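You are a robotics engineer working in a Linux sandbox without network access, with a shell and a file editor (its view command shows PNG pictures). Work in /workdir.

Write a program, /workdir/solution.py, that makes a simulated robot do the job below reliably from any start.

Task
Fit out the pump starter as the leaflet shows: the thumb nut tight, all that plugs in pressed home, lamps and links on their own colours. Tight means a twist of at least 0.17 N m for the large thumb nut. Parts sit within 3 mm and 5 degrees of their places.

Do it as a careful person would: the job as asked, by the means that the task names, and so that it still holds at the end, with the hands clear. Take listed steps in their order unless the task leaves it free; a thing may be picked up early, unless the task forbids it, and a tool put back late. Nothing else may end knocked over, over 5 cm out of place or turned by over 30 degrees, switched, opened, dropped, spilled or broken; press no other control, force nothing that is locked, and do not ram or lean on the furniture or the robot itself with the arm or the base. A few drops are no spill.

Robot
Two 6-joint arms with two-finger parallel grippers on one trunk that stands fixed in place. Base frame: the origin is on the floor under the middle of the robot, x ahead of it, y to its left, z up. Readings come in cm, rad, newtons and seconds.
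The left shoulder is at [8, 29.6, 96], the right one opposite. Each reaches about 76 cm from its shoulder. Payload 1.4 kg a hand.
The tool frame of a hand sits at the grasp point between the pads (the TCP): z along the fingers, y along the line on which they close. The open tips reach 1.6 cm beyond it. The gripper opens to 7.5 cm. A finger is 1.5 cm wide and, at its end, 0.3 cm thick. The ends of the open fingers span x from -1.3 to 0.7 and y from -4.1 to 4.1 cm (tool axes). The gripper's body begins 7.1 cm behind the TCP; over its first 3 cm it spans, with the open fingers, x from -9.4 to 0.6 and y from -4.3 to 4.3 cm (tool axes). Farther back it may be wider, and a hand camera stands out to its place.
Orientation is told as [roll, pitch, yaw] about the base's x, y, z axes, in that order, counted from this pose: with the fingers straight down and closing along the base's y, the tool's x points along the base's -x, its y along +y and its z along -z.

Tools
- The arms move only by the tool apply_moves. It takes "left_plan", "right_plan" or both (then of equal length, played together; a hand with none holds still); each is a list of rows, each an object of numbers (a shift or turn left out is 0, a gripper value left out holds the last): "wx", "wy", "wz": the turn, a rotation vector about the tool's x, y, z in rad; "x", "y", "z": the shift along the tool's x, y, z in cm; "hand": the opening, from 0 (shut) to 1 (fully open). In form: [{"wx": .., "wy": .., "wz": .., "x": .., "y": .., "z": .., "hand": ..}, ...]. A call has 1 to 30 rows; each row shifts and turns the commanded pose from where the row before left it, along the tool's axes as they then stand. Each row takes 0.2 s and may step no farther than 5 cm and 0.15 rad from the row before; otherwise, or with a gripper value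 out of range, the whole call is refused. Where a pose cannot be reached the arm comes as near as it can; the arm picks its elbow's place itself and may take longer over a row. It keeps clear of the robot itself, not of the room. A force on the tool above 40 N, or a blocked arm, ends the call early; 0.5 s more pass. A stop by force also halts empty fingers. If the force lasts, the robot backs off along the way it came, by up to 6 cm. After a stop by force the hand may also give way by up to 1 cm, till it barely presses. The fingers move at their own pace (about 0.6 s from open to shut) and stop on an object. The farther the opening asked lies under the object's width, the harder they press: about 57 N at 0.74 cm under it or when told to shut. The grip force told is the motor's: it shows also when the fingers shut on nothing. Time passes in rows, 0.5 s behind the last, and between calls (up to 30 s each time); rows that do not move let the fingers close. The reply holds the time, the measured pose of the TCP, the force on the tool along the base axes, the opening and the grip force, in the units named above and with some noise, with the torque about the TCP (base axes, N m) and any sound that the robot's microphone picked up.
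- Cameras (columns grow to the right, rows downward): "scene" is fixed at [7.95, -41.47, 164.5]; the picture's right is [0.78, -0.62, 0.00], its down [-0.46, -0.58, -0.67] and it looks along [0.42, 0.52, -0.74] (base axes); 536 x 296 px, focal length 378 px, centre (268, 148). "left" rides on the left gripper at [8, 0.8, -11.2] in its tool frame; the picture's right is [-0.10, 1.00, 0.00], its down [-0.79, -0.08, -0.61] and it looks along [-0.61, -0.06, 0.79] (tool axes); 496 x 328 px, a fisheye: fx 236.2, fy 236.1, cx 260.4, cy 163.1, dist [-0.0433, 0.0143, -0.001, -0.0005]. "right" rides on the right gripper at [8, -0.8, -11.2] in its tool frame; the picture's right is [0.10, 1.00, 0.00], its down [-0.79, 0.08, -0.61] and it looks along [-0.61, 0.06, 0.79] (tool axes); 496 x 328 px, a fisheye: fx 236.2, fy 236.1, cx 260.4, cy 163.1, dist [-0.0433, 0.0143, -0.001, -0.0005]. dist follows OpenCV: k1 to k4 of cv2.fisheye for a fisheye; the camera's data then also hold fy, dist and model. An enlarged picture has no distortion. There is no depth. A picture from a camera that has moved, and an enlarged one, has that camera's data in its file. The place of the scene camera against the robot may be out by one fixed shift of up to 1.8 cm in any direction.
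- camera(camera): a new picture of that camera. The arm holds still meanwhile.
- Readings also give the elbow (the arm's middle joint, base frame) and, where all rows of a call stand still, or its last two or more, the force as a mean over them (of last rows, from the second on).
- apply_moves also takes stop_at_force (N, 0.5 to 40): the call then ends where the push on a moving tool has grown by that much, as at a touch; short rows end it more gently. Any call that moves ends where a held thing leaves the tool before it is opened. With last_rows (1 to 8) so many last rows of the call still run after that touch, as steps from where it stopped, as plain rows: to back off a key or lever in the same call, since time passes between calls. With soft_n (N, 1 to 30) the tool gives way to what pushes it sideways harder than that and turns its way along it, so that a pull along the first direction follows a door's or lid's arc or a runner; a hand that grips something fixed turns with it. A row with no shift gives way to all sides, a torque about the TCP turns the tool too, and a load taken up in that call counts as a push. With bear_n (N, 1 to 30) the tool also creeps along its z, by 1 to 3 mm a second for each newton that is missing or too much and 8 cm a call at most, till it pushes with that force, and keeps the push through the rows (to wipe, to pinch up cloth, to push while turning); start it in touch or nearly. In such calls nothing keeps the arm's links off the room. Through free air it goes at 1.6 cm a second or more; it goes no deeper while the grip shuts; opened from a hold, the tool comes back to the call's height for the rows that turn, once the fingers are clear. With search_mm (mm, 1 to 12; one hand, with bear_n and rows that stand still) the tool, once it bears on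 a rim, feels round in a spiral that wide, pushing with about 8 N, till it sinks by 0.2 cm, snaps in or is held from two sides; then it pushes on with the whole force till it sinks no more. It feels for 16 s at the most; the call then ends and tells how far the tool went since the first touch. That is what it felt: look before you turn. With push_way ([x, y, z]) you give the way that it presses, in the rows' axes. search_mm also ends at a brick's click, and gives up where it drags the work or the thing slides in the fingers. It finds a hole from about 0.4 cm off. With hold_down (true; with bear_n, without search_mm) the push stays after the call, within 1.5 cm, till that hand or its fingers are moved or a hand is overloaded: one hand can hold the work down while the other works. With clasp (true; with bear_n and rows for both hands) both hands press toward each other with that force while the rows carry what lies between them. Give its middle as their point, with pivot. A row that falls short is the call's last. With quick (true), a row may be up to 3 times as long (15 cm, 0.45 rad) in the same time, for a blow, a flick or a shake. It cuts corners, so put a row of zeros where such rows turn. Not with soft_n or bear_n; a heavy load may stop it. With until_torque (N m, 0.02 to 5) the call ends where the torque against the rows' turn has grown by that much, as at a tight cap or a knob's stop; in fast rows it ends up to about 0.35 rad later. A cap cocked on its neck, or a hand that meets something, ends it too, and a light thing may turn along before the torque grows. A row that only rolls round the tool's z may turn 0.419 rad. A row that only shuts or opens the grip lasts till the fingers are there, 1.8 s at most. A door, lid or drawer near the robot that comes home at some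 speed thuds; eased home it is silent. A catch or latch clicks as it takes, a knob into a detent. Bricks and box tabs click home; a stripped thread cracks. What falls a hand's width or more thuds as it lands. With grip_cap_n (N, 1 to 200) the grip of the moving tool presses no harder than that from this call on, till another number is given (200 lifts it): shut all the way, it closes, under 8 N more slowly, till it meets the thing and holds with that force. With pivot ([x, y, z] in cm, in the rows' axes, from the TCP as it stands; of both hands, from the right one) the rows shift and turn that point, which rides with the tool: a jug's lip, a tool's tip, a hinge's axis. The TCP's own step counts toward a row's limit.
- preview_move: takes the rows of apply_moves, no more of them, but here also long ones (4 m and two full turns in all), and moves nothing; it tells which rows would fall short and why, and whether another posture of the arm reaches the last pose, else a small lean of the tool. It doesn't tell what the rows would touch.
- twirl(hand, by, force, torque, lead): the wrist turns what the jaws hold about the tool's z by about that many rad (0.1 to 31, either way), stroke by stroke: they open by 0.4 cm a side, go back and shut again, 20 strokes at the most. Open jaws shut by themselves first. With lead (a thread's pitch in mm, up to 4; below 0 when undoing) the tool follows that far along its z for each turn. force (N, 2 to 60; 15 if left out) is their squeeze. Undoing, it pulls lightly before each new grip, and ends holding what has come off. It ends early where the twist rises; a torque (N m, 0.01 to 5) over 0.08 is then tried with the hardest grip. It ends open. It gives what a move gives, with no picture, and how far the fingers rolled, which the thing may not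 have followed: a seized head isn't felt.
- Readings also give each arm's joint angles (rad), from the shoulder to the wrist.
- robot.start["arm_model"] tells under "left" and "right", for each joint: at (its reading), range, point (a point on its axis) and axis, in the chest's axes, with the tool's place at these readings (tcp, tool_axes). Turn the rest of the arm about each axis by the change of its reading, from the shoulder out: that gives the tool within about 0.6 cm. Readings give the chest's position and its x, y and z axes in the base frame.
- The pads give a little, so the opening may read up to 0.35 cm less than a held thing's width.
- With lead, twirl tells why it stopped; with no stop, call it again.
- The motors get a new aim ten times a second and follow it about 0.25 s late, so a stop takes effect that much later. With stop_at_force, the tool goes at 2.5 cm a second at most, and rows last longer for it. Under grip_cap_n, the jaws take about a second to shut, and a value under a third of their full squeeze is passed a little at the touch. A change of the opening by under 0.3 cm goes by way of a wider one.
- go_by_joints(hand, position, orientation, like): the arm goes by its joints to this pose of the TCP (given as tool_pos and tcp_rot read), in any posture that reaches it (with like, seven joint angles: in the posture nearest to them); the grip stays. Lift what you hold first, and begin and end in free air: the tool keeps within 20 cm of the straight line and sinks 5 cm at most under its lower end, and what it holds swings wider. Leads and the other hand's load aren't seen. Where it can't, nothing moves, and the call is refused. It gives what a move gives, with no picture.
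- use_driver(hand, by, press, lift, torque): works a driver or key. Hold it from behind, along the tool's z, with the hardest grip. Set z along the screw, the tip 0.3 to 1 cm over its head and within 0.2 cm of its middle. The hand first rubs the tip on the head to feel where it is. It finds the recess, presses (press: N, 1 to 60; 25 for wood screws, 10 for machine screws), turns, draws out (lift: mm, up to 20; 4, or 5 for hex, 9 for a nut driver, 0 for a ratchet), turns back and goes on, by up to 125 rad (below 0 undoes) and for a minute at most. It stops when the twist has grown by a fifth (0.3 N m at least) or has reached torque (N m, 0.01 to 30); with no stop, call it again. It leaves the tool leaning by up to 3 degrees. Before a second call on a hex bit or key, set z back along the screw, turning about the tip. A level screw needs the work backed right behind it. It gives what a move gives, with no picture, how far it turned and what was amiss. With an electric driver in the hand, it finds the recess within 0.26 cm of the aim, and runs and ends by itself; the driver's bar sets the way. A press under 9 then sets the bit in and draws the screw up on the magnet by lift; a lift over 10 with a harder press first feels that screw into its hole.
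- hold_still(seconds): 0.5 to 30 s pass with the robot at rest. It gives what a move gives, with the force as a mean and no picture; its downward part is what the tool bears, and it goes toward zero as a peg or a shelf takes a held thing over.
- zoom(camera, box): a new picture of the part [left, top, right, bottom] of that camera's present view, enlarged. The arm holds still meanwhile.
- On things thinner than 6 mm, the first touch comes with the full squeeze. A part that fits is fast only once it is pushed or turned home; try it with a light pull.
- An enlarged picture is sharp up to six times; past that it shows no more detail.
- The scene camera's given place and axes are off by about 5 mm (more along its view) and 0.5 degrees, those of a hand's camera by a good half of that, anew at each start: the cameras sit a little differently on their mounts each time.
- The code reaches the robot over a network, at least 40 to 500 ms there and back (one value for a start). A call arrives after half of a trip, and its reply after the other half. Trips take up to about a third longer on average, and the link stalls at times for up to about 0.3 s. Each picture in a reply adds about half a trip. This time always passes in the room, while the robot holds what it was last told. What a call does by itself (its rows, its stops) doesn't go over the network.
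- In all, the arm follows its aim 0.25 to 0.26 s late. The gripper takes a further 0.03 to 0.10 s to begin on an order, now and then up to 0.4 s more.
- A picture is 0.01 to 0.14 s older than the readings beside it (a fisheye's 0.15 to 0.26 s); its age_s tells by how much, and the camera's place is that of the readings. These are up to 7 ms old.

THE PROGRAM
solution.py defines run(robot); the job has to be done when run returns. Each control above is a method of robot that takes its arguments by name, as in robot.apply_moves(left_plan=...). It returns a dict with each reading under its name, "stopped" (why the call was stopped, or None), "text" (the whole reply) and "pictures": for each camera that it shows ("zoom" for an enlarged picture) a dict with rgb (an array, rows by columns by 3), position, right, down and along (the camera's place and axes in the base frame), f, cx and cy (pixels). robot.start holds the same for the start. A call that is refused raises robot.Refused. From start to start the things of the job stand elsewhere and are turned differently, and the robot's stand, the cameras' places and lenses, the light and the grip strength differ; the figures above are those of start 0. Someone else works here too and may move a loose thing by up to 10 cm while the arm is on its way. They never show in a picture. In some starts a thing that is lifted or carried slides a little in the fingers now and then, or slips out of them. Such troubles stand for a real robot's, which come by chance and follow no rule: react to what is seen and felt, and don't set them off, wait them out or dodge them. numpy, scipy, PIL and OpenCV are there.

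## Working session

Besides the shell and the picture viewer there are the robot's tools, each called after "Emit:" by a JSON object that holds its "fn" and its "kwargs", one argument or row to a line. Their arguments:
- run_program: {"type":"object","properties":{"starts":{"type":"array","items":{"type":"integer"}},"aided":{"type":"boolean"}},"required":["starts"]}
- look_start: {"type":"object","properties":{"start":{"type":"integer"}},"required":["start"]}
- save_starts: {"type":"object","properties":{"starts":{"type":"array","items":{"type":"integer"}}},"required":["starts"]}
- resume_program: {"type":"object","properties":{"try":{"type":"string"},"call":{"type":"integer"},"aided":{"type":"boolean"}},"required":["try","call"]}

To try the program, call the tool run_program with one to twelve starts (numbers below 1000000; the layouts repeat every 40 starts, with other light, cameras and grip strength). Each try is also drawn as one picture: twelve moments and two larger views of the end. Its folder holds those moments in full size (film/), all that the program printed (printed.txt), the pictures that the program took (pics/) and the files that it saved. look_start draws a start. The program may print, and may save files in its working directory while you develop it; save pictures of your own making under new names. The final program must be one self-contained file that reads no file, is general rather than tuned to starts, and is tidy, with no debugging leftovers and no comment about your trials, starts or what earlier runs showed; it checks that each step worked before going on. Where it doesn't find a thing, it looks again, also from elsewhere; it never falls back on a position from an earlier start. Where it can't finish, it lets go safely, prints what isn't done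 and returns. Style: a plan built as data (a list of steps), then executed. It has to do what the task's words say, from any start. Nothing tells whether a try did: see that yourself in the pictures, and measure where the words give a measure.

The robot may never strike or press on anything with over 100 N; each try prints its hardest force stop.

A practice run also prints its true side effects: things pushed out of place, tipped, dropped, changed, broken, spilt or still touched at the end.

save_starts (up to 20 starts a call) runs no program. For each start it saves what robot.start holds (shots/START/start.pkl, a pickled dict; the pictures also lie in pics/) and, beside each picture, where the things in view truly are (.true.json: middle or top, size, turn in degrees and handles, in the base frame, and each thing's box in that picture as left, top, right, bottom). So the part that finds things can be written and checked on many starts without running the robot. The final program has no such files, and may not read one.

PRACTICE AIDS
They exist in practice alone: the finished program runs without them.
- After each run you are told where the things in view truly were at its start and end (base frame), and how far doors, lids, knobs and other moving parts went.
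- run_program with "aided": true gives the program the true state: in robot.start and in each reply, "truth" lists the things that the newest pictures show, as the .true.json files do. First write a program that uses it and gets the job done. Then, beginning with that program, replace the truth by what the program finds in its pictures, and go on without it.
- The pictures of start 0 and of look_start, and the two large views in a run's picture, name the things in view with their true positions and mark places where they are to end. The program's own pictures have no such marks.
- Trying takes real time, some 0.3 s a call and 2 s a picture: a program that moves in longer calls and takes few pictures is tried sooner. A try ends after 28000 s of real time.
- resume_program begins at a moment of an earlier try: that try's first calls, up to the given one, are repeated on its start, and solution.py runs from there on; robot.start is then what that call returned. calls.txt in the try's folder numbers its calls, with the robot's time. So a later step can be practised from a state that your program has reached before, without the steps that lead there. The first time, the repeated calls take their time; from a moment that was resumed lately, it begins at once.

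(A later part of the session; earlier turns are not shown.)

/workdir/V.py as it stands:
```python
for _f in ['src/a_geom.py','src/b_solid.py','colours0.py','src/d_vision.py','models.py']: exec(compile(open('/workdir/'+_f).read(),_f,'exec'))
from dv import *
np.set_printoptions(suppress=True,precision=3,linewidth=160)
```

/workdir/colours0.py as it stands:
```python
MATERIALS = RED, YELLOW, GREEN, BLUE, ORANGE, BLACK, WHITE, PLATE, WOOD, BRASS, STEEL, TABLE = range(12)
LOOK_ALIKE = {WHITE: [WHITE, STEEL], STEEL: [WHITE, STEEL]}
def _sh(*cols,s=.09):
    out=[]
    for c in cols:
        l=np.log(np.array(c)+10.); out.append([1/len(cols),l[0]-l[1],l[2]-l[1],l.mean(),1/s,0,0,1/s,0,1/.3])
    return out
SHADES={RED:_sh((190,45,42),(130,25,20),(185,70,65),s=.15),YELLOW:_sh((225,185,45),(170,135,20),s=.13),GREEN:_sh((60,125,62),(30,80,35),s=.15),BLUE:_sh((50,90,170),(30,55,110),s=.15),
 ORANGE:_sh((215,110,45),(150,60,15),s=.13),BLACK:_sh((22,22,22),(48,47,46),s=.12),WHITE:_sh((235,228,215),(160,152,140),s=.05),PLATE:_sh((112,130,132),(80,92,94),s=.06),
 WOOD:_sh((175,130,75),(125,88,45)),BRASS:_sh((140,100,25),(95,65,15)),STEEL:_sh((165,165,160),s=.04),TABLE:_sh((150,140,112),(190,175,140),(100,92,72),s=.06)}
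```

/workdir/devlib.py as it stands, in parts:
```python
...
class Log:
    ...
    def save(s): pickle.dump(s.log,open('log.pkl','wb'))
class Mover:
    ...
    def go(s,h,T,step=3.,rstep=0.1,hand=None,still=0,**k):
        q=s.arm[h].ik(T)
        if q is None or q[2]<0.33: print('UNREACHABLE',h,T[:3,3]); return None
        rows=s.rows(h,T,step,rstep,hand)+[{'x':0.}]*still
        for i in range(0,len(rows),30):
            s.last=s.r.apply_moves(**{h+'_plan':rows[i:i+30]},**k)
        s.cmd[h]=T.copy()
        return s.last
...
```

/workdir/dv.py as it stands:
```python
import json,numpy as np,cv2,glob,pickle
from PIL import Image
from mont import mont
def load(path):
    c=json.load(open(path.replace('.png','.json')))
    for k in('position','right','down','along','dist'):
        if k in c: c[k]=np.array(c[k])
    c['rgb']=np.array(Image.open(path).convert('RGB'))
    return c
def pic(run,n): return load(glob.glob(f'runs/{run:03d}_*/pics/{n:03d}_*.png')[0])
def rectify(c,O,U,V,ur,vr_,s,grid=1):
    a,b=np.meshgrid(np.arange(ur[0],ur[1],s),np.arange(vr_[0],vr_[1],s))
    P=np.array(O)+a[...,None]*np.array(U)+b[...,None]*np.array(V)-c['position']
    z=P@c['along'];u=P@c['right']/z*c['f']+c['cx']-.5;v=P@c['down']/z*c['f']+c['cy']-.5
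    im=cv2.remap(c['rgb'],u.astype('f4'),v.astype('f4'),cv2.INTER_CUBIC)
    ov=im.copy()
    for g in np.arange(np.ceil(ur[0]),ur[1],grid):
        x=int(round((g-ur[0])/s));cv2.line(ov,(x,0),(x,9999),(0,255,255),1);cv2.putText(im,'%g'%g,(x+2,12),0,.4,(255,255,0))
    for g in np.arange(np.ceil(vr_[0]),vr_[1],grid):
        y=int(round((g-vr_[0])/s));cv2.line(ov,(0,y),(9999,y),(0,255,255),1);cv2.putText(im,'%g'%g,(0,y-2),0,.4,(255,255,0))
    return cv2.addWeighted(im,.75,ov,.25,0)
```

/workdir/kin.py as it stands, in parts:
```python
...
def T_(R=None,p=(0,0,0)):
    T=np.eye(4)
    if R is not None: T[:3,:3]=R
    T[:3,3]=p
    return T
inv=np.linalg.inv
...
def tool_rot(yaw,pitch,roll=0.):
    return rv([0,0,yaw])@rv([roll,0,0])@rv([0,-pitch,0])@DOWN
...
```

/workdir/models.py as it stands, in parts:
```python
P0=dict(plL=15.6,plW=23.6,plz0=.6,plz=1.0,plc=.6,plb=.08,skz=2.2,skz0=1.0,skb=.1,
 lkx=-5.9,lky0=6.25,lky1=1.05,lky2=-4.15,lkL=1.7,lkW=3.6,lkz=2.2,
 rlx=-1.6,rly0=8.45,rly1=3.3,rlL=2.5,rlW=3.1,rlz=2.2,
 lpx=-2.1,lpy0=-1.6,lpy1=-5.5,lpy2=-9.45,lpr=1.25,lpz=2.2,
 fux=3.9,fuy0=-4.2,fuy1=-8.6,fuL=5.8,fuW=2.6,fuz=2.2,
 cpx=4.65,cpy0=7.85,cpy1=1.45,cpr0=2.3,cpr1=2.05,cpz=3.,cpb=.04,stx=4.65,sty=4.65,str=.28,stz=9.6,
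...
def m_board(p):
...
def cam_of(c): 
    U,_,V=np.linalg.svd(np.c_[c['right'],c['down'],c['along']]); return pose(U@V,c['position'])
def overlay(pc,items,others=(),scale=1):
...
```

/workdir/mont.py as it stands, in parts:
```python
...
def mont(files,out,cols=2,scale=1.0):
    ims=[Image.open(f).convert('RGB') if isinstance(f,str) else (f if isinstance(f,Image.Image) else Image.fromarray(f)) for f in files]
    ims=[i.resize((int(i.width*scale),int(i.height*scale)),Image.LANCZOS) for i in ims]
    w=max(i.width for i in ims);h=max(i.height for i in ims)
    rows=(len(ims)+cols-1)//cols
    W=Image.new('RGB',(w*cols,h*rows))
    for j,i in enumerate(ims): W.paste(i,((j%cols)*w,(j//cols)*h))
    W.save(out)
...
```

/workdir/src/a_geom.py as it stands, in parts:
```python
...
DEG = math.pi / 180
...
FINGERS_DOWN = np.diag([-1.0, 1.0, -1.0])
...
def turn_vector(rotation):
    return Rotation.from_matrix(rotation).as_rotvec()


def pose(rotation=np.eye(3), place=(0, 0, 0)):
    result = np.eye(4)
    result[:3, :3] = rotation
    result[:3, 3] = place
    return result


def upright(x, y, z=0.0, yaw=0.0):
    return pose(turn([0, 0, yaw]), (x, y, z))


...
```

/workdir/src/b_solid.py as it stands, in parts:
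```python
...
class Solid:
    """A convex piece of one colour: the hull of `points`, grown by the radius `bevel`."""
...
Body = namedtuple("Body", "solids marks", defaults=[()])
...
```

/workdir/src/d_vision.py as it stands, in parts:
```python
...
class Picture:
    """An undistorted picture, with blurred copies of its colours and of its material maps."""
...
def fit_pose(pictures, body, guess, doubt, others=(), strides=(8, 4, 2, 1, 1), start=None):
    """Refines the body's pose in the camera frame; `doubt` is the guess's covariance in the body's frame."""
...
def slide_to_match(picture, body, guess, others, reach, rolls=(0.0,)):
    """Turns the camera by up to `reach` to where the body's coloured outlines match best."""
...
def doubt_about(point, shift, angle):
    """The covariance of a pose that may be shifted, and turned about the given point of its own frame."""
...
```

View /workdir/v/a.png

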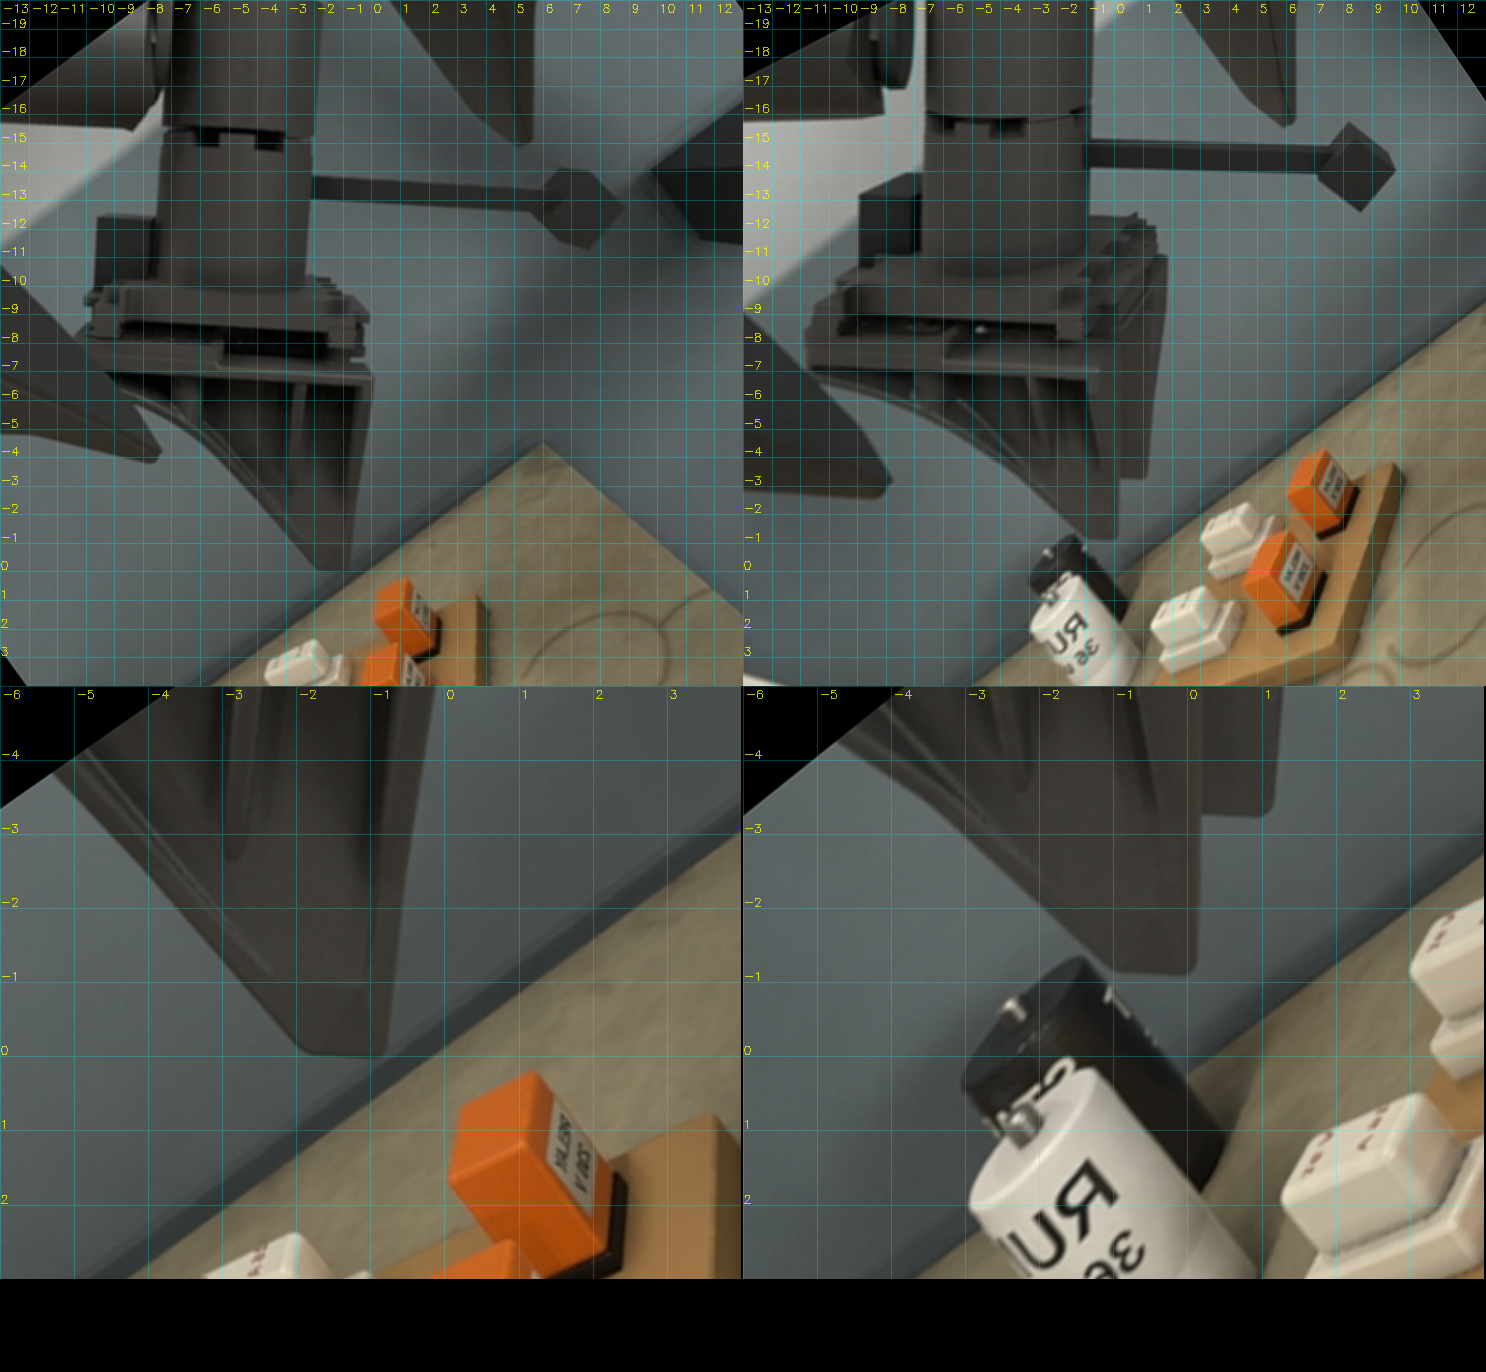

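```bash
cd /workdir; cat > e3.py <<'E'
def run(robot):
    robot=Log(robot); m=Mover(robot); d=np.radians
    def shot(h,box,tag):
        robot.tag=(tag,h,m.cmd[h].copy()); robot.zoom(camera=h,box=box); robot.tag=None
    try:
        S={'left':T_(tool_rot(0,d(22)),(34,20,108)),'right':T_(tool_rot(0,d(22)),(34,-22,108))}
        m.go('right',S['right']);m.go('left',S['left'])
        for h,o in(('left','right'),('right','left')):
            if h=='right':
                m.go('left',T_(tool_rot(0,d(10)),(34,30,102)))
                m.go('right',T_(tool_rot(0,d(22)),(34,-6,108)),still=2)
            shot(h,[140,0,380,240],'survey')
            y=1 if h=='left' else -1
            m.go(h,T_(tool_rot(d(-y*10),d(-12)),(42,9+y*4,92)),still=2)
            shot(h,[160,70,360,270],'fingers')
            m.go(h,m.cmd[h],hand=.3,still=4)
            shot(h,[200,115,320,235],'fingers')
            poses=[((50,9,88),0,30),((62,14,87),-14,40),((63,2,86),0,52),((56,8,83),-30,40),((54,8,86),25,40)] if h=='left' else [((50,3,88),10,32),((57,4,84),35,45),((54,8,84),0,52)]
            for p,yw,t in poses:
                m.go(h,T_(tool_rot(d(yw),d(t)),p),still=2,hand=1)
                shot(h,[150,0,370,220],'board')
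            if h=='left':
                m.go(h,T_(tool_rot(d(0),d(30)),(46,20,92)))
                m.go(h,T_(tool_rot(d(0),d(30)),(46,28,88)),still=2);shot(h,[150,0,370,220],'tray')
                m.go(h,T_(tool_rot(d(0),d(42)),(56,30,90)),still=2);shot(h,[150,0,370,220],'tray')
            else:
                m.go(h,T_(tool_rot(d(10),d(40)),(56,-14,86)),still=2);shot(h,[150,0,370,220],'tray')
                m.go(h,T_(tool_rot(d(10),d(30)),(41,-14,87)),still=2);shot(h,[150,0,370,220],'tray')
    finally: robot.save()
E
cat kin.py devlib.py e3.py > solution.py
```

```text
(no output)
```

Emit:
{"fn": "run_program", "kwargs": {
  "starts": [1,2,3,7,10,14,18,23],
  "aided": true
}}

```text
start 1: the program ran to its end; ended at 48 s after 37 calls; force stops 0; side effects: none; picture: runs/006_start1/film.png
truly, at the start (base frame, cm): start capacitor middle [59.9, 27.9, 77.6], turned -93.0 degrees; run capacitor middle [69.0, 26.8, 77.6], turned -87.0 degrees; capacitor strap middle [69.1, -15.7, 76.0], turned -108.0 degrees; fuse carrier middle [50.1, 34.4, 76.5], turned -86.0 degrees; plug-in relay middle [42.4, 33.8, 76.7], turned -86.0 degrees; fuse carrier middle [50.5, 28.8, 76.5], turned -86.0 degrees; plug-in relay middle [42.8, 28.2, 76.7], turned -86.0 degrees; red pilot lamp middle [47.1, -10.0, 76.3], turned -77.0 degrees; red link plug middle [42.3, -15.8, 76.2], turned -77.0 degrees; yellow pilot lamp middle [48.1, -14.3, 76.3], turned -77.0 degrees; yellow link plug middle [40.3, -6.8, 76.2], turned -77.0 degrees; green pilot lamp middle [46.2, -5.7, 76.3], turned -77.0 degrees; blue link plug middle [41.3, -11.3, 76.2], turned -77.0 degrees; large thumb nut middle [60.7, -16.1, 74.7], turned -85.0 degrees; brown mailer left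 front ear middle [41.8, -39.5, 74.1], turned to -0.0 degrees (shut 90.0, open 0.0); fuse block middle [46.7, 31.3, 74.7], turned -86.0 degrees
truly, at the end (base frame, cm): start capacitor middle [59.9, 27.9, 77.6], turned -93.0 degrees; run capacitor middle [69.0, 26.8, 77.6], turned -87.0 degrees; capacitor strap middle [69.1, -15.7, 76.0], turned -108.0 degrees; fuse carrier middle [50.1, 34.4, 76.5], turned -86.0 degrees; plug-in relay middle [42.4, 33.8, 76.7], turned -86.0 degrees; fuse carrier middle [50.5, 28.8, 76.5], turned -86.0 degrees; plug-in relay middle [42.8, 28.2, 76.7], turned -86.0 degrees; red pilot lamp middle [47.1, -10.0, 76.3], turned -77.0 degrees; red link plug middle [42.3, -15.8, 76.2], turned -77.0 degrees; yellow pilot lamp middle [48.1, -14.3, 76.3], turned -77.0 degrees; yellow link plug middle [40.3, -6.8, 76.2], turned -77.0 degrees; green pilot lamp middle [46.2, -5.7, 76.3], turned -77.0 degrees; blue link plug middle [41.3, -11.3, 76.2], turned -77.0 degrees; large thumb nut middle [60.7, -16.1, 74.7], turned -85.0 degrees; lamp block middle [44.2, -10.6, 74.7], turned -77.0 degrees; brown mailer left inner wall middle [50.5, -31.6, 74.1], turned to 0.0 degrees (shut 90.0, open 0.0)
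truly, parts that move: brown mailer left front ear turns from 90 (shut) to 0 (open) degrees: -0 at the start, -0 to -0 on the way, -0 at the end; brown mailer left inner wall turns from 90 (shut) to 0 (open) degrees: 0 at the start, 0 to 0 on the way, 0 at the end
UNREACHABLE left [42. 13. 92.]
UNREACHABLE right [42.  5. 92.]

start 2: the program ran to its end; ended at 48 s after 37 calls; force stops 0; side effects: none; picture: runs/006_start2/film.png
truly, at the start (base frame, cm): start capacitor middle [58.1, 38.5, 77.6], turned -73.0 degrees; run capacitor middle [65.7, 31.8, 77.6], turned -104.0 degrees; capacitor strap middle [66.7, -9.9, 76.0], turned -115.0 degrees; fuse carrier middle [50.7, 29.8, 76.5], turned -55.0 degrees; plug-in relay middle [44.3, 25.4, 76.7], turned -55.0 degrees; fuse carrier middle [53.9, 25.2, 76.5], turned -55.0 degrees; plug-in relay middle [47.5, 20.8, 76.7], turned -55.0 degrees; red pilot lamp middle [52.7, -15.4, 76.3], turned -86.0 degrees; red link plug middle [47.1, -20.4, 76.2], turned -86.0 degrees; yellow pilot lamp middle [53.1, -19.8, 76.3], turned -86.0 degrees; yellow link plug middle [46.4, -11.3, 76.2], turned -86.0 degrees; green pilot lamp middle [52.4, -11.0, 76.3], turned -86.0 degrees; blue link plug middle [46.8, -15.9, 76.2], turned -86.0 degrees; large thumb nut middle [59.3, -8.6, 74.7], turned -105.0 degrees; fuse block middle [49.4, 25.5, 74.7], turned -55.0 degrees; lamp block middle [49.8, -15.6, 74.7], turned -86.0 degrees
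truly, at the end (base frame, cm): start capacitor middle [58.1, 38.5, 77.6], turned -73.0 degrees; run capacitor middle [65.7, 31.8, 77.6], turned -104.0 degrees; capacitor strap middle [66.7, -9.9, 76.0], turned -115.0 degrees; fuse carrier middle [50.7, 29.8, 76.5], turned -55.0 degrees; plug-in relay middle [44.3, 25.4, 76.7], turned -55.0 degrees; fuse carrier middle [53.9, 25.2, 76.5], turned -55.0 degrees; plug-in relay middle [47.5, 20.8, 76.7], turned -55.0 degrees; red pilot lamp middle [52.7, -15.4, 76.3], turned -86.0 degrees; red link plug middle [47.1, -20.4, 76.2], turned -86.0 degrees; yellow pilot lamp middle [53.1, -19.8, 76.3], turned -86.0 degrees; yellow link plug middle [46.4, -11.3, 76.2], turned -86.0 degrees; green pilot lamp middle [52.4, -11.0, 76.3], turned -86.0 degrees; blue link plug middle [46.8, -15.9, 76.2], turned -86.0 degrees; large thumb nut middle [59.3, -8.6, 74.7], turned -105.0 degrees; lamp block middle [49.8, -15.6, 74.7], turned -86.0 degrees; brown mailer left inner wall middle [50.5, -31.6, 74.1], turned to 0.0 degrees (shut 90.0, open 0.0)
truly, parts that move: brown mailer left inner wall turns from 90 (shut) to 0 (open) degrees: 0 at the start, 0 to 0 on the way, 0 at the end
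UNREACHABLE left [42. 13. 92.]
UNREACHABLE right [42.  5. 92.]

start 3: the program ran to its end; ended at 50 s after 37 calls; force stops 0; side effects: none; picture: runs/006_start3/film.png
truly, at the start (base frame, cm): start capacitor middle [74.2, 30.3, 77.6], turned -57.0 degrees; run capacitor middle [64.5, 24.3, 77.6], turned -66.0 degrees; capacitor strap middle [65.2, -10.3, 76.0], turned -85.0 degrees; fuse carrier middle [49.0, 33.3, 76.5], turned -104.0 degrees; plug-in relay middle [41.4, 35.2, 76.7], turned -104.0 degrees; fuse carrier middle [47.6, 27.8, 76.5], turned -104.0 degrees; plug-in relay middle [40.0, 29.8, 76.7], turned -104.0 degrees; red pilot lamp middle [51.0, -11.2, 76.3], turned -95.0 degrees; red link plug middle [44.7, -15.3, 76.2], turned -95.0 degrees; yellow pilot lamp middle [50.6, -15.6, 76.3], turned -95.0 degrees; yellow link plug middle [45.5, -6.1, 76.2], turned -95.0 degrees; green pilot lamp middle [51.4, -6.8, 76.3], turned -95.0 degrees; blue link plug middle [45.1, -10.7, 76.2], turned -95.0 degrees; large thumb nut middle [57.9, -14.5, 74.7], turned -52.0 degrees; brown mailer left front ear middle [41.8, -39.5, 74.1], turned to -0.0 degrees (shut 90.0, open 0.0); fuse block middle [44.8, 31.4, 74.7], turned -104.0 degrees
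truly, at the end (base frame, cm): start capacitor middle [74.2, 30.3, 77.6], turned -57.0 degrees; run capacitor middle [64.5, 24.3, 77.6], turned -66.0 degrees; capacitor strap middle [65.2, -10.3, 76.0], turned -85.0 degrees; fuse carrier middle [49.0, 33.3, 76.5], turned -104.0 degrees; plug-in relay middle [41.4, 35.2, 76.7], turned -104.0 degrees; fuse carrier middle [47.6, 27.8, 76.5], turned -104.0 degrees; plug-in relay middle [40.0, 29.8, 76.7], turned -104.0 degrees; red pilot lamp middle [51.0, -11.2, 76.3], turned -95.0 degrees; red link plug middle [44.7, -15.3, 76.2], turned -95.0 degrees; yellow pilot lamp middle [50.6, -15.6, 76.3], turned -95.0 degrees; yellow link plug middle [45.5, -6.1, 76.2], turned -95.0 degrees; green pilot lamp middle [51.4, -6.8, 76.3], turned -95.0 degrees; blue link plug middle [45.1, -10.7, 76.2], turned -95.0 degrees; large thumb nut middle [57.9, -14.5, 74.7], turned -52.0 degrees; lamp block middle [48.1, -10.9, 74.7], turned -95.0 degrees; brown mailer left inner wall middle [50.5, -31.6, 74.1], turned to 0.0 degrees (shut 90.0, open 0.0)
truly, parts that move: brown mailer left front ear turns from 90 (shut) to 0 (open) degrees: -0 at the start, -0 to -0 on the way, -0 at the end; brown mailer left inner wall turns from 90 (shut) to 0 (open) degrees: 0 at the start, 0 to 0 on the way, 0 at the end
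UNREACHABLE left [42. 13. 92.]
UNREACHABLE right [42.  5. 92.]

start 7: the program ran to its end; ended at 47 s after 37 calls; force stops 0; side effects: none; picture: runs/006_start7/film.png
truly, at the start (base frame, cm): start capacitor middle [64.1, 33.6, 77.6], turned -103.0 degrees; run capacitor middle [62.0, 22.5, 77.6], turned -64.0 degrees; capacitor strap middle [70.0, -17.3, 76.0], turned -77.0 degrees; fuse carrier middle [52.1, 28.7, 76.5], turned -117.0 degrees; plug-in relay middle [45.1, 32.2, 76.7], turned -117.0 degrees; fuse carrier middle [49.6, 23.7, 76.5], turned -117.0 degrees; plug-in relay middle [42.6, 27.2, 76.7], turned -117.0 degrees; red pilot lamp middle [51.7, -15.4, 76.3], turned -95.0 degrees; red link plug middle [45.3, -19.5, 76.2], turned -95.0 degrees; yellow pilot lamp middle [51.3, -19.8, 76.3], turned -95.0 degrees; yellow link plug middle [46.1, -10.4, 76.2], turned -95.0 degrees; green pilot lamp middle [52.0, -11.1, 76.3], turned -95.0 degrees; blue link plug middle [45.7, -14.9, 76.2], turned -95.0 degrees; large thumb nut middle [66.8, -6.7, 74.7], turned -70.0 degrees; fuse block middle [47.6, 27.8, 74.7], turned -117.0 degrees; lamp block middle [48.7, -15.2, 74.7], turned -95.0 degrees
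truly, at the end (base frame, cm): start capacitor middle [64.1, 33.6, 77.6], turned -103.0 degrees; run capacitor middle [62.0, 22.5, 77.6], turned -64.0 degrees; capacitor strap middle [70.0, -17.3, 76.0], turned -77.0 degrees; fuse carrier middle [52.1, 28.7, 76.5], turned -117.0 degrees; plug-in relay middle [45.1, 32.2, 76.7], turned -117.0 degrees; fuse carrier middle [49.6, 23.7, 76.5], turned -117.0 degrees; plug-in relay middle [42.6, 27.2, 76.7], turned -117.0 degrees; red pilot lamp middle [51.7, -15.4, 76.3], turned -95.0 degrees; red link plug middle [45.3, -19.5, 76.2], turned -95.0 degrees; yellow pilot lamp middle [51.3, -19.8, 76.3], turned -95.0 degrees; yellow link plug middle [46.1, -10.4, 76.2], turned -95.0 degrees; green pilot lamp middle [52.0, -11.1, 76.3], turned -95.0 degrees; blue link plug middle [45.7, -14.9, 76.2], turned -95.0 degrees; large thumb nut middle [66.8, -6.7, 74.7], turned -70.0 degrees; lamp block middle [48.7, -15.2, 74.7], turned -95.0 degrees; brown mailer left inner wall middle [50.5, -31.6, 74.1], turned to 0.0 degrees (shut 90.0, open 0.0)
truly, parts that move: brown mailer left inner wall turns from 90 (shut) to 0 (open) degrees: 0 at the start, 0 to 0 on the way, 0 at the end
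UNREACHABLE left [42. 13. 92.]
UNREACHABLE right [42.  5. 92.]

start 10: the program ran to its end; ended at 52 s after 37 calls; force stops 0; side effects: none; picture: runs/006_start10/film.png
truly, at the start (base frame, cm): start capacitor middle [64.7, 37.8, 77.6], turned -88.0 degrees; run capacitor middle [65.7, 31.9, 77.6], turned -104.0 degrees; capacitor strap middle [66.8, -16.9, 76.0], turned -101.0 degrees; fuse carrier middle [55.7, 32.0, 76.5], turned -109.0 degrees; plug-in relay middle [48.3, 34.6, 76.7], turned -109.0 degrees; fuse carrier middle [53.9, 26.8, 76.5], turned -109.0 degrees; plug-in relay middle [46.5, 29.3, 76.7], turned -109.0 degrees; red pilot lamp middle [47.9, -14.9, 76.3], turned -113.0 degrees; red link plug middle [40.6, -16.7, 76.2], turned -113.0 degrees; yellow pilot lamp middle [46.2, -18.9, 76.3], turned -113.0 degrees; yellow link plug middle [44.2, -8.3, 76.2], turned -113.0 degrees; green pilot lamp middle [49.7, -10.8, 76.3], turned -113.0 degrees; blue link plug middle [42.4, -12.5, 76.2], turned -113.0 degrees; large thumb nut middle [58.3, -9.8, 74.7], turned -83.0 degrees; lamp block middle [45.2, -13.7, 74.7], turned -113.0 degrees; fuse block middle [51.4, 30.6, 74.7], turned -109.0 degrees
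truly, at the end (base frame, cm): start capacitor middle [64.7, 37.8, 77.6], turned -88.0 degrees; run capacitor middle [65.7, 31.9, 77.6], turned -104.0 degrees; capacitor strap middle [66.8, -16.9, 76.0], turned -101.0 degrees; fuse carrier middle [55.7, 32.0, 76.5], turned -109.0 degrees; plug-in relay middle [48.3, 34.6, 76.7], turned -109.0 degrees; fuse carrier middle [53.9, 26.8, 76.5], turned -109.0 degrees; plug-in relay middle [46.5, 29.3, 76.7], turned -109.0 degrees; red pilot lamp middle [47.9, -14.9, 76.3], turned -113.0 degrees; red link plug middle [40.6, -16.7, 76.2], turned -113.0 degrees; yellow pilot lamp middle [46.2, -18.9, 76.3], turned -113.0 degrees; yellow link plug middle [44.2, -8.3, 76.2], turned -113.0 degrees; green pilot lamp middle [49.7, -10.8, 76.3], turned -113.0 degrees; blue link plug middle [42.4, -12.5, 76.2], turned -113.0 degrees; large thumb nut middle [58.3, -9.8, 74.7], turned -83.0 degrees; lamp block middle [45.2, -13.7, 74.7], turned -113.0 degrees; brown mailer left inner wall middle [50.5, -31.6, 74.1], turned to 0.0 degrees (shut 90.0, open 0.0)
truly, parts that move: brown mailer left inner wall turns from 90 (shut) to 0 (open) degrees: 0 at the start, 0 to 0 on the way, 0 at the end
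UNREACHABLE left [42. 13. 92.]
UNREACHABLE right [42.  5. 92.]

start 14: the program ran to its end; ended at 48 s after 37 calls; force stops 0; side effects: none; picture: runs/006_start14/film.png
truly, at the start (base frame, cm): start capacitor middle [64.4, 35.7, 77.6], turned -77.0 degrees; run capacitor middle [67.2, 21.9, 77.6], turned -81.0 degrees; capacitor strap middle [69.4, -18.4, 76.0], turned -86.0 degrees; fuse carrier middle [55.8, 30.3, 76.5], turned -86.0 degrees; plug-in relay middle [48.0, 29.7, 76.7], turned -86.0 degrees; fuse carrier middle [56.2, 24.7, 76.5], turned -86.0 degrees; plug-in relay middle [48.4, 24.1, 76.7], turned -86.0 degrees; red pilot lamp middle [50.2, -18.2, 76.3], turned -110.0 degrees; red link plug middle [43.0, -20.5, 76.2], turned -110.0 degrees; yellow pilot lamp middle [48.7, -22.4, 76.3], turned -110.0 degrees; yellow link plug middle [46.1, -11.9, 76.2], turned -110.0 degrees; green pilot lamp middle [51.7, -14.1, 76.3], turned -110.0 degrees; blue link plug middle [44.6, -16.2, 76.2], turned -110.0 degrees; large thumb nut middle [67.1, -7.1, 74.7], turned -75.0 degrees; lamp block middle [47.4, -17.2, 74.7], turned -110.0 degrees; fuse block middle [52.4, 27.2, 74.7], turned -86.0 degrees
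truly, at the end (base frame, cm): start capacitor middle [64.4, 35.7, 77.6], turned -77.0 degrees; run capacitor middle [67.2, 21.9, 77.6], turned -81.0 degrees; capacitor strap middle [69.4, -18.4, 76.0], turned -86.0 degrees; fuse carrier middle [55.8, 30.3, 76.5], turned -86.0 degrees; plug-in relay middle [48.0, 29.7, 76.7], turned -86.0 degrees; fuse carrier middle [56.2, 24.7, 76.5], turned -86.0 degrees; plug-in relay middle [48.4, 24.1, 76.7], turned -86.0 degrees; red pilot lamp middle [50.2, -18.2, 76.3], turned -110.0 degrees; red link plug middle [43.0, -20.5, 76.2], turned -110.0 degrees; yellow pilot lamp middle [48.7, -22.4, 76.3], turned -110.0 degrees; yellow link plug middle [46.1, -11.9, 76.2], turned -110.0 degrees; green pilot lamp middle [51.7, -14.1, 76.3], turned -110.0 degrees; blue link plug middle [44.6, -16.2, 76.2], turned -110.0 degrees; large thumb nut middle [67.1, -7.1, 74.7], turned -75.0 degrees; lamp block middle [47.4, -17.2, 74.7], turned -110.0 degrees; brown mailer left inner wall middle [50.5, -31.6, 74.1], turned to 0.0 degrees (shut 90.0, open 0.0)
truly, parts that move: brown mailer left front ear turns from 90 (shut) to 0 (open) degrees: -0 at the start, -0 to -0 on the way, -0 at the end; brown mailer left inner wall turns from 90 (shut) to 0 (open) degrees: 0 at the start, 0 to 0 on the way, 0 at the end
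UNREACHABLE left [42. 13. 92.]
UNREACHABLE right [42.  5. 92.]

start 18: the program ran to its end; ended at 49 s after 37 calls; force stops 0; side effects: none; picture: runs/006_start18/film.png
truly, at the start (base frame, cm): start capacitor middle [65.7, 37.7, 77.6], turned -102.0 degrees; run capacitor middle [65.7, 30.9, 77.6], turned -86.0 degrees; capacitor strap middle [67.0, -13.9, 76.0], turned -116.0 degrees; fuse carrier middle [56.5, 31.1, 76.5], turned -92.0 degrees; plug-in relay middle [48.7, 31.3, 76.7], turned -92.0 degrees; fuse carrier middle [56.3, 25.5, 76.5], turned -92.0 degrees; plug-in relay middle [48.5, 25.7, 76.7], turned -92.0 degrees; red pilot lamp middle [49.2, -16.9, 76.3], turned -71.0 degrees; red link plug middle [45.1, -23.2, 76.2], turned -71.0 degrees; yellow pilot lamp middle [50.7, -21.0, 76.3], turned -71.0 degrees; yellow link plug middle [42.1, -14.5, 76.2], turned -71.0 degrees; green pilot lamp middle [47.8, -12.7, 76.3], turned -71.0 degrees; blue link plug middle [43.6, -18.9, 76.2], turned -71.0 degrees; large thumb nut middle [56.8, -11.0, 74.7], turned -93.0 degrees; fuse block middle [52.8, 28.4, 74.7], turned -92.0 degrees; lamp block middle [46.4, -17.9, 74.7], turned -71.0 degrees
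truly, at the end (base frame, cm): start capacitor middle [65.7, 37.7, 77.6], turned -102.0 degrees; run capacitor middle [65.7, 30.9, 77.6], turned -86.0 degrees; capacitor strap middle [67.0, -13.9, 76.0], turned -116.0 degrees; fuse carrier middle [56.5, 31.1, 76.5], turned -92.0 degrees; plug-in relay middle [48.7, 31.3, 76.7], turned -92.0 degrees; fuse carrier middle [56.3, 25.5, 76.5], turned -92.0 degrees; plug-in relay middle [48.5, 25.7, 76.7], turned -92.0 degrees; red pilot lamp middle [49.2, -16.9, 76.3], turned -71.0 degrees; red link plug middle [45.1, -23.2, 76.2], turned -71.0 degrees; yellow pilot lamp middle [50.7, -21.0, 76.3], turned -71.0 degrees; yellow link plug middle [42.1, -14.5, 76.2], turned -71.0 degrees; green pilot lamp middle [47.8, -12.7, 76.3], turned -71.0 degrees; blue link plug middle [43.6, -18.9, 76.2], turned -71.0 degrees; large thumb nut middle [56.8, -11.0, 74.7], turned -93.0 degrees; lamp block middle [46.4, -17.9, 74.7], turned -71.0 degrees; brown mailer left inner wall middle [50.5, -31.6, 74.1], turned to 0.0 degrees (shut 90.0, open 0.0)
truly, parts that move: brown mailer left inner wall turns from 90 (shut) to 0 (open) degrees: 0 at the start, 0 to 0 on the way, 0 at the end
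UNREACHABLE left [42. 13. 92.]
UNREACHABLE right [42.  5. 92.]

start 23: the program ran to its end; ended at 56 s after 37 calls; force stops 0; side effects: none; picture: runs/006_start23/film.png
truly, at the start (base frame, cm): start capacitor middle [71.6, 24.6, 77.6], turned -100.0 degrees; run capacitor middle [62.8, 28.9, 77.6], turned -105.0 degrees; capacitor strap middle [69.9, -15.2, 76.0], turned -83.0 degrees; fuse carrier middle [54.2, 32.9, 76.5], turned -119.0 degrees; plug-in relay middle [47.4, 36.7, 76.7], turned -119.0 degrees; fuse carrier middle [51.4, 28.0, 76.5], turned -119.0 degrees; plug-in relay middle [44.6, 31.8, 76.7], turned -119.0 degrees; red pilot lamp middle [46.9, -13.4, 76.3], turned -111.0 degrees; red link plug middle [39.6, -15.6, 76.2], turned -111.0 degrees; yellow pilot lamp middle [45.3, -17.5, 76.3], turned -111.0 degrees; yellow link plug middle [42.9, -7.0, 76.2], turned -111.0 degrees; green pilot lamp middle [48.4, -9.3, 76.3], turned -111.0 degrees; blue link plug middle [41.2, -11.3, 76.2], turned -111.0 degrees; large thumb nut middle [63.3, -16.6, 74.7], turned -53.0 degrees; brown mailer left front ear middle [41.8, -39.5, 74.1], turned to -0.0 degrees (shut 90.0, open 0.0); brown mailer front wall middle [41.7, -51.0, 74.1], turned to 0.0 degrees (shut 90.0, open 0.0)
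truly, at the end (base frame, cm): start capacitor middle [71.6, 24.6, 77.6], turned -100.0 degrees; run capacitor middle [62.8, 28.9, 77.6], turned -105.0 degrees; capacitor strap middle [69.9, -15.2, 76.0], turned -83.0 degrees; fuse carrier middle [54.2, 32.9, 76.5], turned -119.0 degrees; plug-in relay middle [47.4, 36.7, 76.7], turned -119.0 degrees; fuse carrier middle [51.4, 28.0, 76.5], turned -119.0 degrees; plug-in relay middle [44.6, 31.8, 76.7], turned -119.0 degrees; red pilot lamp middle [46.9, -13.4, 76.3], turned -111.0 degrees; red link plug middle [39.6, -15.6, 76.2], turned -111.0 degrees; yellow pilot lamp middle [45.3, -17.5, 76.3], turned -111.0 degrees; yellow link plug middle [42.9, -7.0, 76.2], turned -111.0 degrees; green pilot lamp middle [48.4, -9.3, 76.3], turned -111.0 degrees; blue link plug middle [41.2, -11.3, 76.2], turned -111.0 degrees; large thumb nut middle [63.3, -16.6, 74.7], turned -53.0 degrees; lamp block middle [44.0, -12.4, 74.7], turned -111.0 degrees; brown mailer left inner wall middle [50.5, -31.6, 74.1], turned to 0.0 degrees (shut 90.0, open 0.0)
truly, parts that move: brown mailer left front ear turns from 90 (shut) to 0 (open) degrees: -0 at the start, -0 to -0 on the way, -0 at the end; brown mailer front wall turns from 90 (shut) to 0 (open) degrees: 0 at the start, 0 to 0 on the way, 0 at the end; brown mailer left inner wall turns from 90 (shut) to 0 (open) degrees: 0 at the start, 0 to 0 on the way, 0 at the end
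UNREACHABLE left [42. 13. 92.]
UNREACHABLE right [42.  5. 92.]
```

```bash
cd /workdir; ls runs; cat runs/*_start1/printed.txt
```

```text
003_start0
004_start0
005_start0
006_start1
006_start10
006_start14
006_start18
006_start2
006_start23
006_start3
006_start7
UNREACHABLE left [42. 13. 92.]
UNREACHABLE right [42.  5. 92.]
```

```bash
cd /workdir; cat >> models.py <<'E'
P0.update(gz=1.55,gxf=.35,gxb=-.85,gt=.3,gzk=-.6,gtk=.62,gzb=-5.5,gtb=2.9,gxfb=.65,gsl=.87,gb=.06,gy=0.)
def m_fingers(p,w):
    S=[]
    def sec(z,t,s):
        b=p['gb'];xf=p['gxf']+(p['gxfb']-p['gxf'])*(p['gz']-z)/(p['gz']-p['gzb']);xb=p['gxb']-p['gsl']*(p['gz']-z)
        return [[x,s*(w/2+p['gy']+y),z] for x in(xf-b,xb+b) for y in(b,t-b)]
    for s in(1,-1):
        S.append(Solid(sec(p['gz']-p['gb'],p['gt'],s)+sec(p['gzk']-1.5,p['gtk']+(p['gtk']-p['gt'])*1.5/(p['gz']-p['gzk']),s),BLACK,p['gb']))
        S.append(Solid(sec(p['gzk'],p['gtk']-.02,s)+sec(p['gzb'],p['gtb'],s),BLACK,p['gb']))
    return Body(S)
def mount(h):
    s=1 if h=='left' else -1
    U,_,V=np.linalg.svd(np.array([[-.098*s,-.787,-.609],[.995,-.077*s,-.06*s],[0,-.612,.791]]))
    return pose(U@V,(8,.8*s,-11.2))
def read_pose(r,h): return pose(Rotation.from_euler('xyz',r[h+'_tcp_rot']).as_matrix()@FINGERS_DOWN,r[h+'_tool_pos'])
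def truth_of(i):
    T={}
    for c in ['scene','left','right']:
        for t in json.load(open(f'shots/{i%40}/pics/000_{c}.true.json'))['things']: T[(t['name'],tuple(t['centre']))]=t
    g=lambda n:[t for (k,_),t in T.items() if k==n]
    def up(t,off=(0,0)): return upright(*t['centre'][:2],74,(t['yaw']+90)*DEG)@upright(*off)
    o={'start':up(g('start capacitor')[0]),'run':up(g('run capacitor')[0]),'rest':up(g('capacitor strap')[0])}
    if g('large thumb nut'): o['nut']=up(g('large thumb nut')[0])
    def pro(W,M):
        W=np.array(W)[:,:2];M=np.array(M,float);a=(W-W.mean(0))@[1,1j];b=(M-M.mean(0))@[1,1j];y=np.angle((a*b.conj()).sum())
        c=W.mean(0)@[1,1j]-np.exp(1j*y)*(M.mean(0)@[1,1j]);return upright(c.real,c.imag,74,y)
    o['lampblock']=pro([g(n)[0]['centre'] for n in['green pilot lamp','red pilot lamp','yellow pilot lamp','yellow link plug','blue link plug','red link plug']],[(3,4.4),(3,0),(3,-4.4),(-3,4.6),(-3,0),(-3,-4.6)])
    so=lambda n:sorted([t['centre'] for t in g(n)],key=lambda c:-c[1])
    o['fuseblock']=pro(so('fuse carrier')+so('plug-in relay'),[(3.7,2.8),(3.7,-2.8),(-4.1,2.8),(-4.1,-2.8)])
    return o
def run_views(d):
    L=pickle.load(open(d+'/log.pkl','rb'));files=sorted(glob.glob(d+'/pics/*_zoom.png'));out=[];last=L[0][2];k=0;pid=0
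    for n,a,r in L:
        if 'left_tool_pos' in r: last=r;pid+=1
        if n=='zoom':
            out.append(dict(file=files[k],hand=a['camera'],read=last,tag=r['tag'],pid=pid,dir=d,start=int(d.split('start')[-1])));k+=1
    return out
E
cat > t6.py <<'E'
from V import *
B=m_board(P0);W=upright(61,7.4,74)
ims=[]
for d in sorted(glob.glob('runs/006*')):
  print(d)
  for v in run_views(d):
    if v['tag'][0] not in('survey','board'): continue
    c=load(v['file']);pc=Picture(c);h=v['hand']
    Tr=read_pose(v['read'],h);M=inv(Tr)@cam_of(c)
    oth=[(m_fingers(P0,7.5),inv(M))]
    g=inv(cam_of(c))@W
    s=slide_to_match(pc,B,g,[],10*DEG,np.array([-6,-3,0,3,6])*DEG)
    f=fit_pose([pc],B,g,doubt_about([0,0,0],3,.1),oth,strides=(4,4,2,2,1,1),start=s)
    Tt=W@inv(f.pose)@inv(M)
    print('  ',h[0],'%.2f %d'%(f.quality,f.count),'pos',(Tt[:3,3]-Tr[:3,3]).round(2),'rot(tool)',(turn_vector(Tr[:3,:3].T@Tt[:3,:3])/DEG).round(1),'rot(base)',(turn_vector(Tt[:3,:3]@Tr[:3,:3].T)/DEG).round(1),'M',M[:3,3].round(2))
    if v['tag'][0]=='survey': ims.append(overlay(pc,[(B,f.pose)],oth))
mont(ims,'v/a.png',4,.8)
E
python3 t6.py | head -56
```

```text
runs/006_start1
   l 0.92 186 pos [-0.07 -1.51  0.33] rot(tool) [ 1.3 -2.9 -6.2] rot(base) [-3.4 -2.9  5.3] M [  8.07   0.83 -11.06]
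   l 0.89 378 pos [ 0.28 -1.3   0.45] rot(tool) [ 1.2 -1.8 -6.5] rot(base) [-4.3 -1.8  5.1] M [  8.04   0.87 -11.05]
   l 0.73 217 pos [-0.28 -0.99  0.43] rot(tool) [ 0.4 -4.  -5.4] rot(base) [-4.5 -3.   3.9] M [  8.13   0.86 -11.07]
   l 0.85 146 pos [ 0.13 -1.13  0.47] rot(tool) [ 0.5 -2.1 -6.7] rot(base) [-5.6 -2.1  3.7] M [  8.11   0.87 -11.11]
   l 0.81 391 pos [-0.23 -1.06  0.5 ] rot(tool) [-0.4 -3.  -5.3] rot(base) [-4.2 -1.1  4.3] M [  8.14   0.84 -11.11]
   l 0.79 366 pos [ 0.42 -1.26  0.26] rot(tool) [ 1.8 -1.2 -7.4] rot(base) [-5.1 -3.6  4.5] M [  8.07   0.85 -11.03]
   r 0.96 192 pos [ 0.   -0.61  0.53] rot(tool) [ 1.1  1.3 -1. ] rot(base) [-1.4  1.3  0.5] M [  8.03  -0.82 -11.07]
   r 0.90 370 pos [ 0.21 -0.92  0.07] rot(tool) [ 0.4  2.1 -1.5] rot(base) [-1.5  1.8  1.1] M [  7.98  -0.87 -11.06]
   r 0.83 419 pos [ 0.06 -1.15 -0.28] rot(tool) [-0.3  1.9 -1.3] rot(base) [-1.7  1.1  1.1] M [  8.06  -0.87 -11.04]
   r 0.80 408 pos [ 0.24 -1.05 -0.44] rot(tool) [ 0.7  1.4 -2. ] rot(base) [-2.   1.4  0.7] M [  8.03  -0.82 -11.02]
runs/006_start10
   l 0.92 179 pos [-0.69  0.24 -0.79] rot(tool) [-2.   3.1  2.4] rot(base) [ 2.7  3.1 -1.6] M [  8.08   0.7  -11.09]
   l 0.90 371 pos [ 0.37  0.95 -0.83] rot(tool) [-2.2  4.5  3. ] rot(base) [ 3.4  4.5 -1.5] M [  8.07   0.72 -11.04]
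   l 0.61 203 pos [-0.14  0.19 -1.49] rot(tool) [-1.6  2.3  2.7] rot(base) [ 3.4  1.6 -1. ] M [  8.11   0.72 -11.07]
   l 0.86 265 pos [ 0.57  0.75 -1.85] rot(tool) [-2.   4.4  4.2] rot(base) [ 4.6  4.4 -1. ] M [  8.1    0.72 -11.1 ]
   l 0.78 378 pos [ 0.41  0.73 -1.55] rot(tool) [0.3 5.1 1.7] rot(base) [ 3.3  4.  -1.5] M [  8.07   0.69 -11.05]
   l 0.80 357 pos [ 0.35  0.74 -0.99] rot(tool) [-3.4  2.4  4.6] rot(base) [ 4.1  4.5 -1.3] M [  8.14   0.73 -11.13]
   r 0.98 195 pos [ 0.6  -1.23 -0.2 ] rot(tool) [ 0.9  1.  -1.5] rot(base) [-1.4  1.   1.1] M [  8.05  -0.73 -11.23]
   r 0.90 373 pos [ 1.   -1.25 -0.74] rot(tool) [ 0.2  1.7 -2. ] rot(base) [-1.5  1.5  1.6] M [  8.03  -0.72 -11.24]
   r 0.81 417 pos [ 1.09 -1.08 -0.92] rot(tool) [-0.3  1.7 -1.6] rot(base) [-1.7  0.8  1.4] M [  8.01  -0.72 -11.21]
   r 0.80 404 pos [ 1.1  -1.49 -0.94] rot(tool) [ 0.6  1.1 -2.3] rot(base) [-2.2  1.1  0.9] M [  8.01  -0.77 -11.19]
runs/006_start14
   l 0.89 178 pos [ 0.33 -0.2  -0.29] rot(tool) [ 0.1  1.5 -0.9] rot(base) [-0.4  1.5  0.8] M [  8.03   0.7  -11.03]
   l 0.91 393 pos [ 0.81  0.31 -0.57] rot(tool) [-0.3  2.3 -1. ] rot(base) [-0.2  2.3  1. ] M [  8.03   0.73 -11.03]
   l 0.63 186 pos [ 0.7  -0.08 -0.58] rot(tool) [-0.   2.1 -0.4] rot(base) [0.3 2.1 0.3] M [  8.01   0.68 -11.04]
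   l 0.88 216 pos [ 0.99  0.35 -0.99] rot(tool) [-0.8  1.9 -0.2] rot(base) [0.3 1.9 0.7] M [  8.13   0.71 -11.07]
   l 0.82 408 pos [ 0.72  0.05 -0.87] rot(tool) [ 0.5  1.5 -1.2] rot(base) [-0.3  1.8  0.6] M [  8.04   0.78 -11.05]
   l 0.80 360 pos [ 0.67  0.42 -0.76] rot(tool) [-1.   1.4 -0.3] rot(base) [-0.1  1.6  0.9] M [  8.12   0.74 -11.07]
   r 0.95 189 pos [ 0.34 -0.98 -0.19] rot(tool) [1.5 2.2 1. ] rot(base) [-1.   2.2 -1.5] M [  8.08  -0.76 -11.23]
   r 0.91 375 pos [ 0.55 -1.13 -0.89] rot(tool) [0.6 3.1 0.6] rot(base) [-0.7  3.  -0.8] M [  8.04  -0.8  -11.24]
   r 0.81 419 pos [ 0.4  -1.24 -1.25] rot(tool) [-0.6  3.   1.3] rot(base) [-0.6  3.3 -0.4] M [  8.01  -0.75 -11.21]
   r 0.77 389 pos [ 0.83 -1.32 -1.37] rot(tool) [ 0.9  2.2 -0.2] rot(base) [-0.7  2.2 -0.5] M [  8.02  -0.73 -11.23]
runs/006_start18
   l 0.89 178 pos [ 0.18 -0.66  0.46] rot(tool) [-1.5 -0.6 -2.2] rot(base) [ 0.6 -0.6  2.6] M [  8.04   0.88 -11.06]
   l 0.88 376 pos [ 0.46 -0.64  0.42] rot(tool) [-1.4  0.1 -2.3] rot(base) [0.1 0.2 2.7] M [  8.06   0.84 -11.07]
   l 0.64 189 pos [ 0.22 -0.83  0.06] rot(tool) [-1.5  0.5 -2.3] rot(base) [-0.2  0.6  2.8] M [  8.1    0.85 -11.08]
   l 0.83 173 pos [ 0.13 -0.8   0.08] rot(tool) [-1.9 -0.3 -2.1] rot(base) [-0.5 -0.3  2.8] M [  8.09   0.86 -11.07]
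   l 0.83 417 pos [ 0.03 -0.68  0.03] rot(tool) [-1.5  0.5 -2.1] rot(base) [0.  0.5 2.6] M [  8.08   0.88 -11.08]
   l 0.79 356 pos [ 0.32 -0.79  0.32] rot(tool) [-0.9 -1.1 -2.1] rot(base) [-0.2 -1.3  2.2] M [  8.     0.86 -11.05]
   r 0.94 189 pos [ 0.22 -0.48  0.54] rot(tool) [ 2.3 -0.5 -1.5] rot(base) [-2.7 -0.5  0.5] M [  7.93  -0.8  -11.17]
   r 0.90 369 pos [ 0.2  -0.45 -0.03] rot(tool) [ 2.   0.6 -1.9] rot(base) [-2.8  0.1  0.5] M [  7.94  -0.86 -11.16]
   r 0.82 421 pos [ 0.04 -0.58 -0.42] rot(tool) [ 1.7  1.5 -1.6] rot(base) [-2.7 -0.1 -0.1] M [  7.94  -0.88 -11.16]
   r 0.74 371 pos [ 0.08 -0.65 -0.3 ] rot(tool) [ 1.9 -0.3 -2. ] rot(base) [-2.7 -0.3 -0.3] M [  7.95  -0.8  -11.1 ]
runs/006_start2
   l 0.91 183 pos [ 0.35 -1.19  0.32] rot(tool) [ 0.8 -2.9  0.7] rot(base) [-0.5 -2.9 -0.9] M [  7.94   0.77 -11.03]
   l 0.87 372 pos [ 0.57 -0.83  0.45] rot(tool) [ 0.9 -2.3  0.2] rot(base) [-0.7 -2.3 -0.6] M [  7.99   0.81 -11.  ]
   l 0.75 208 pos [ 0.2  -0.8   0.49] rot(tool) [ 0.2 -3.8  1.1] rot(base) [-0.3 -3.8 -0.9] M [  8.06   0.81 -10.99]
   l 0.86 149 pos [ 0.1  -0.87  0.63] rot(tool) [ 0.5 -2.9  0.2] rot(base) [-0.2 -2.9 -0.6] M [  8.04   0.8  -11.01]
   l 0.83 408 pos [ 0.32 -0.97  0.51] rot(tool) [-0.4 -2.8  1.2] rot(base) [-0.4 -2.9 -0.7] M [  8.04   0.84 -11.01]
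   l 0.78 359 pos [ 0.32 -0.77  0.41] rot(tool) [ 1.7 -2.1 -0.5] rot(base) [-0.6 -2.6 -0.7] M [  8.02   0.77 -11.02]
   r 0.97 193 pos [ 0.67 -0.71 -0.01] rot(tool) [ 1.8 -0.2 -3.5] rot(base) [-2.9 -0.2  2.6] M [  8.02  -0.9  -11.22]
   r 0.90 366 pos [ 0.82 -0.58 -0.4 ] rot(tool) [ 1.4  0.7 -3.8] rot(base) [-3.3  0.1  2.5] M [  7.99  -0.86 -11.2 ]
   r 0.81 409 pos [ 0.89 -0.42 -0.6 ] rot(tool) [ 1.1  1.3 -3.6] rot(base) [-3.5 -0.9  1.7] M [  8.02  -0.9  -11.2 ]
   r 0.75 382 pos [ 0.77 -0.77 -0.44] rot(tool) [ 1.5  0.2 -3.9] rot(base) [-4.   0.1  1.2] M [  7.97  -0.9  -11.19]
runs/006_start23Exception ignored on flushing sys.stdout:
BrokenPipeError: [Errno 32] Broken pipe
```

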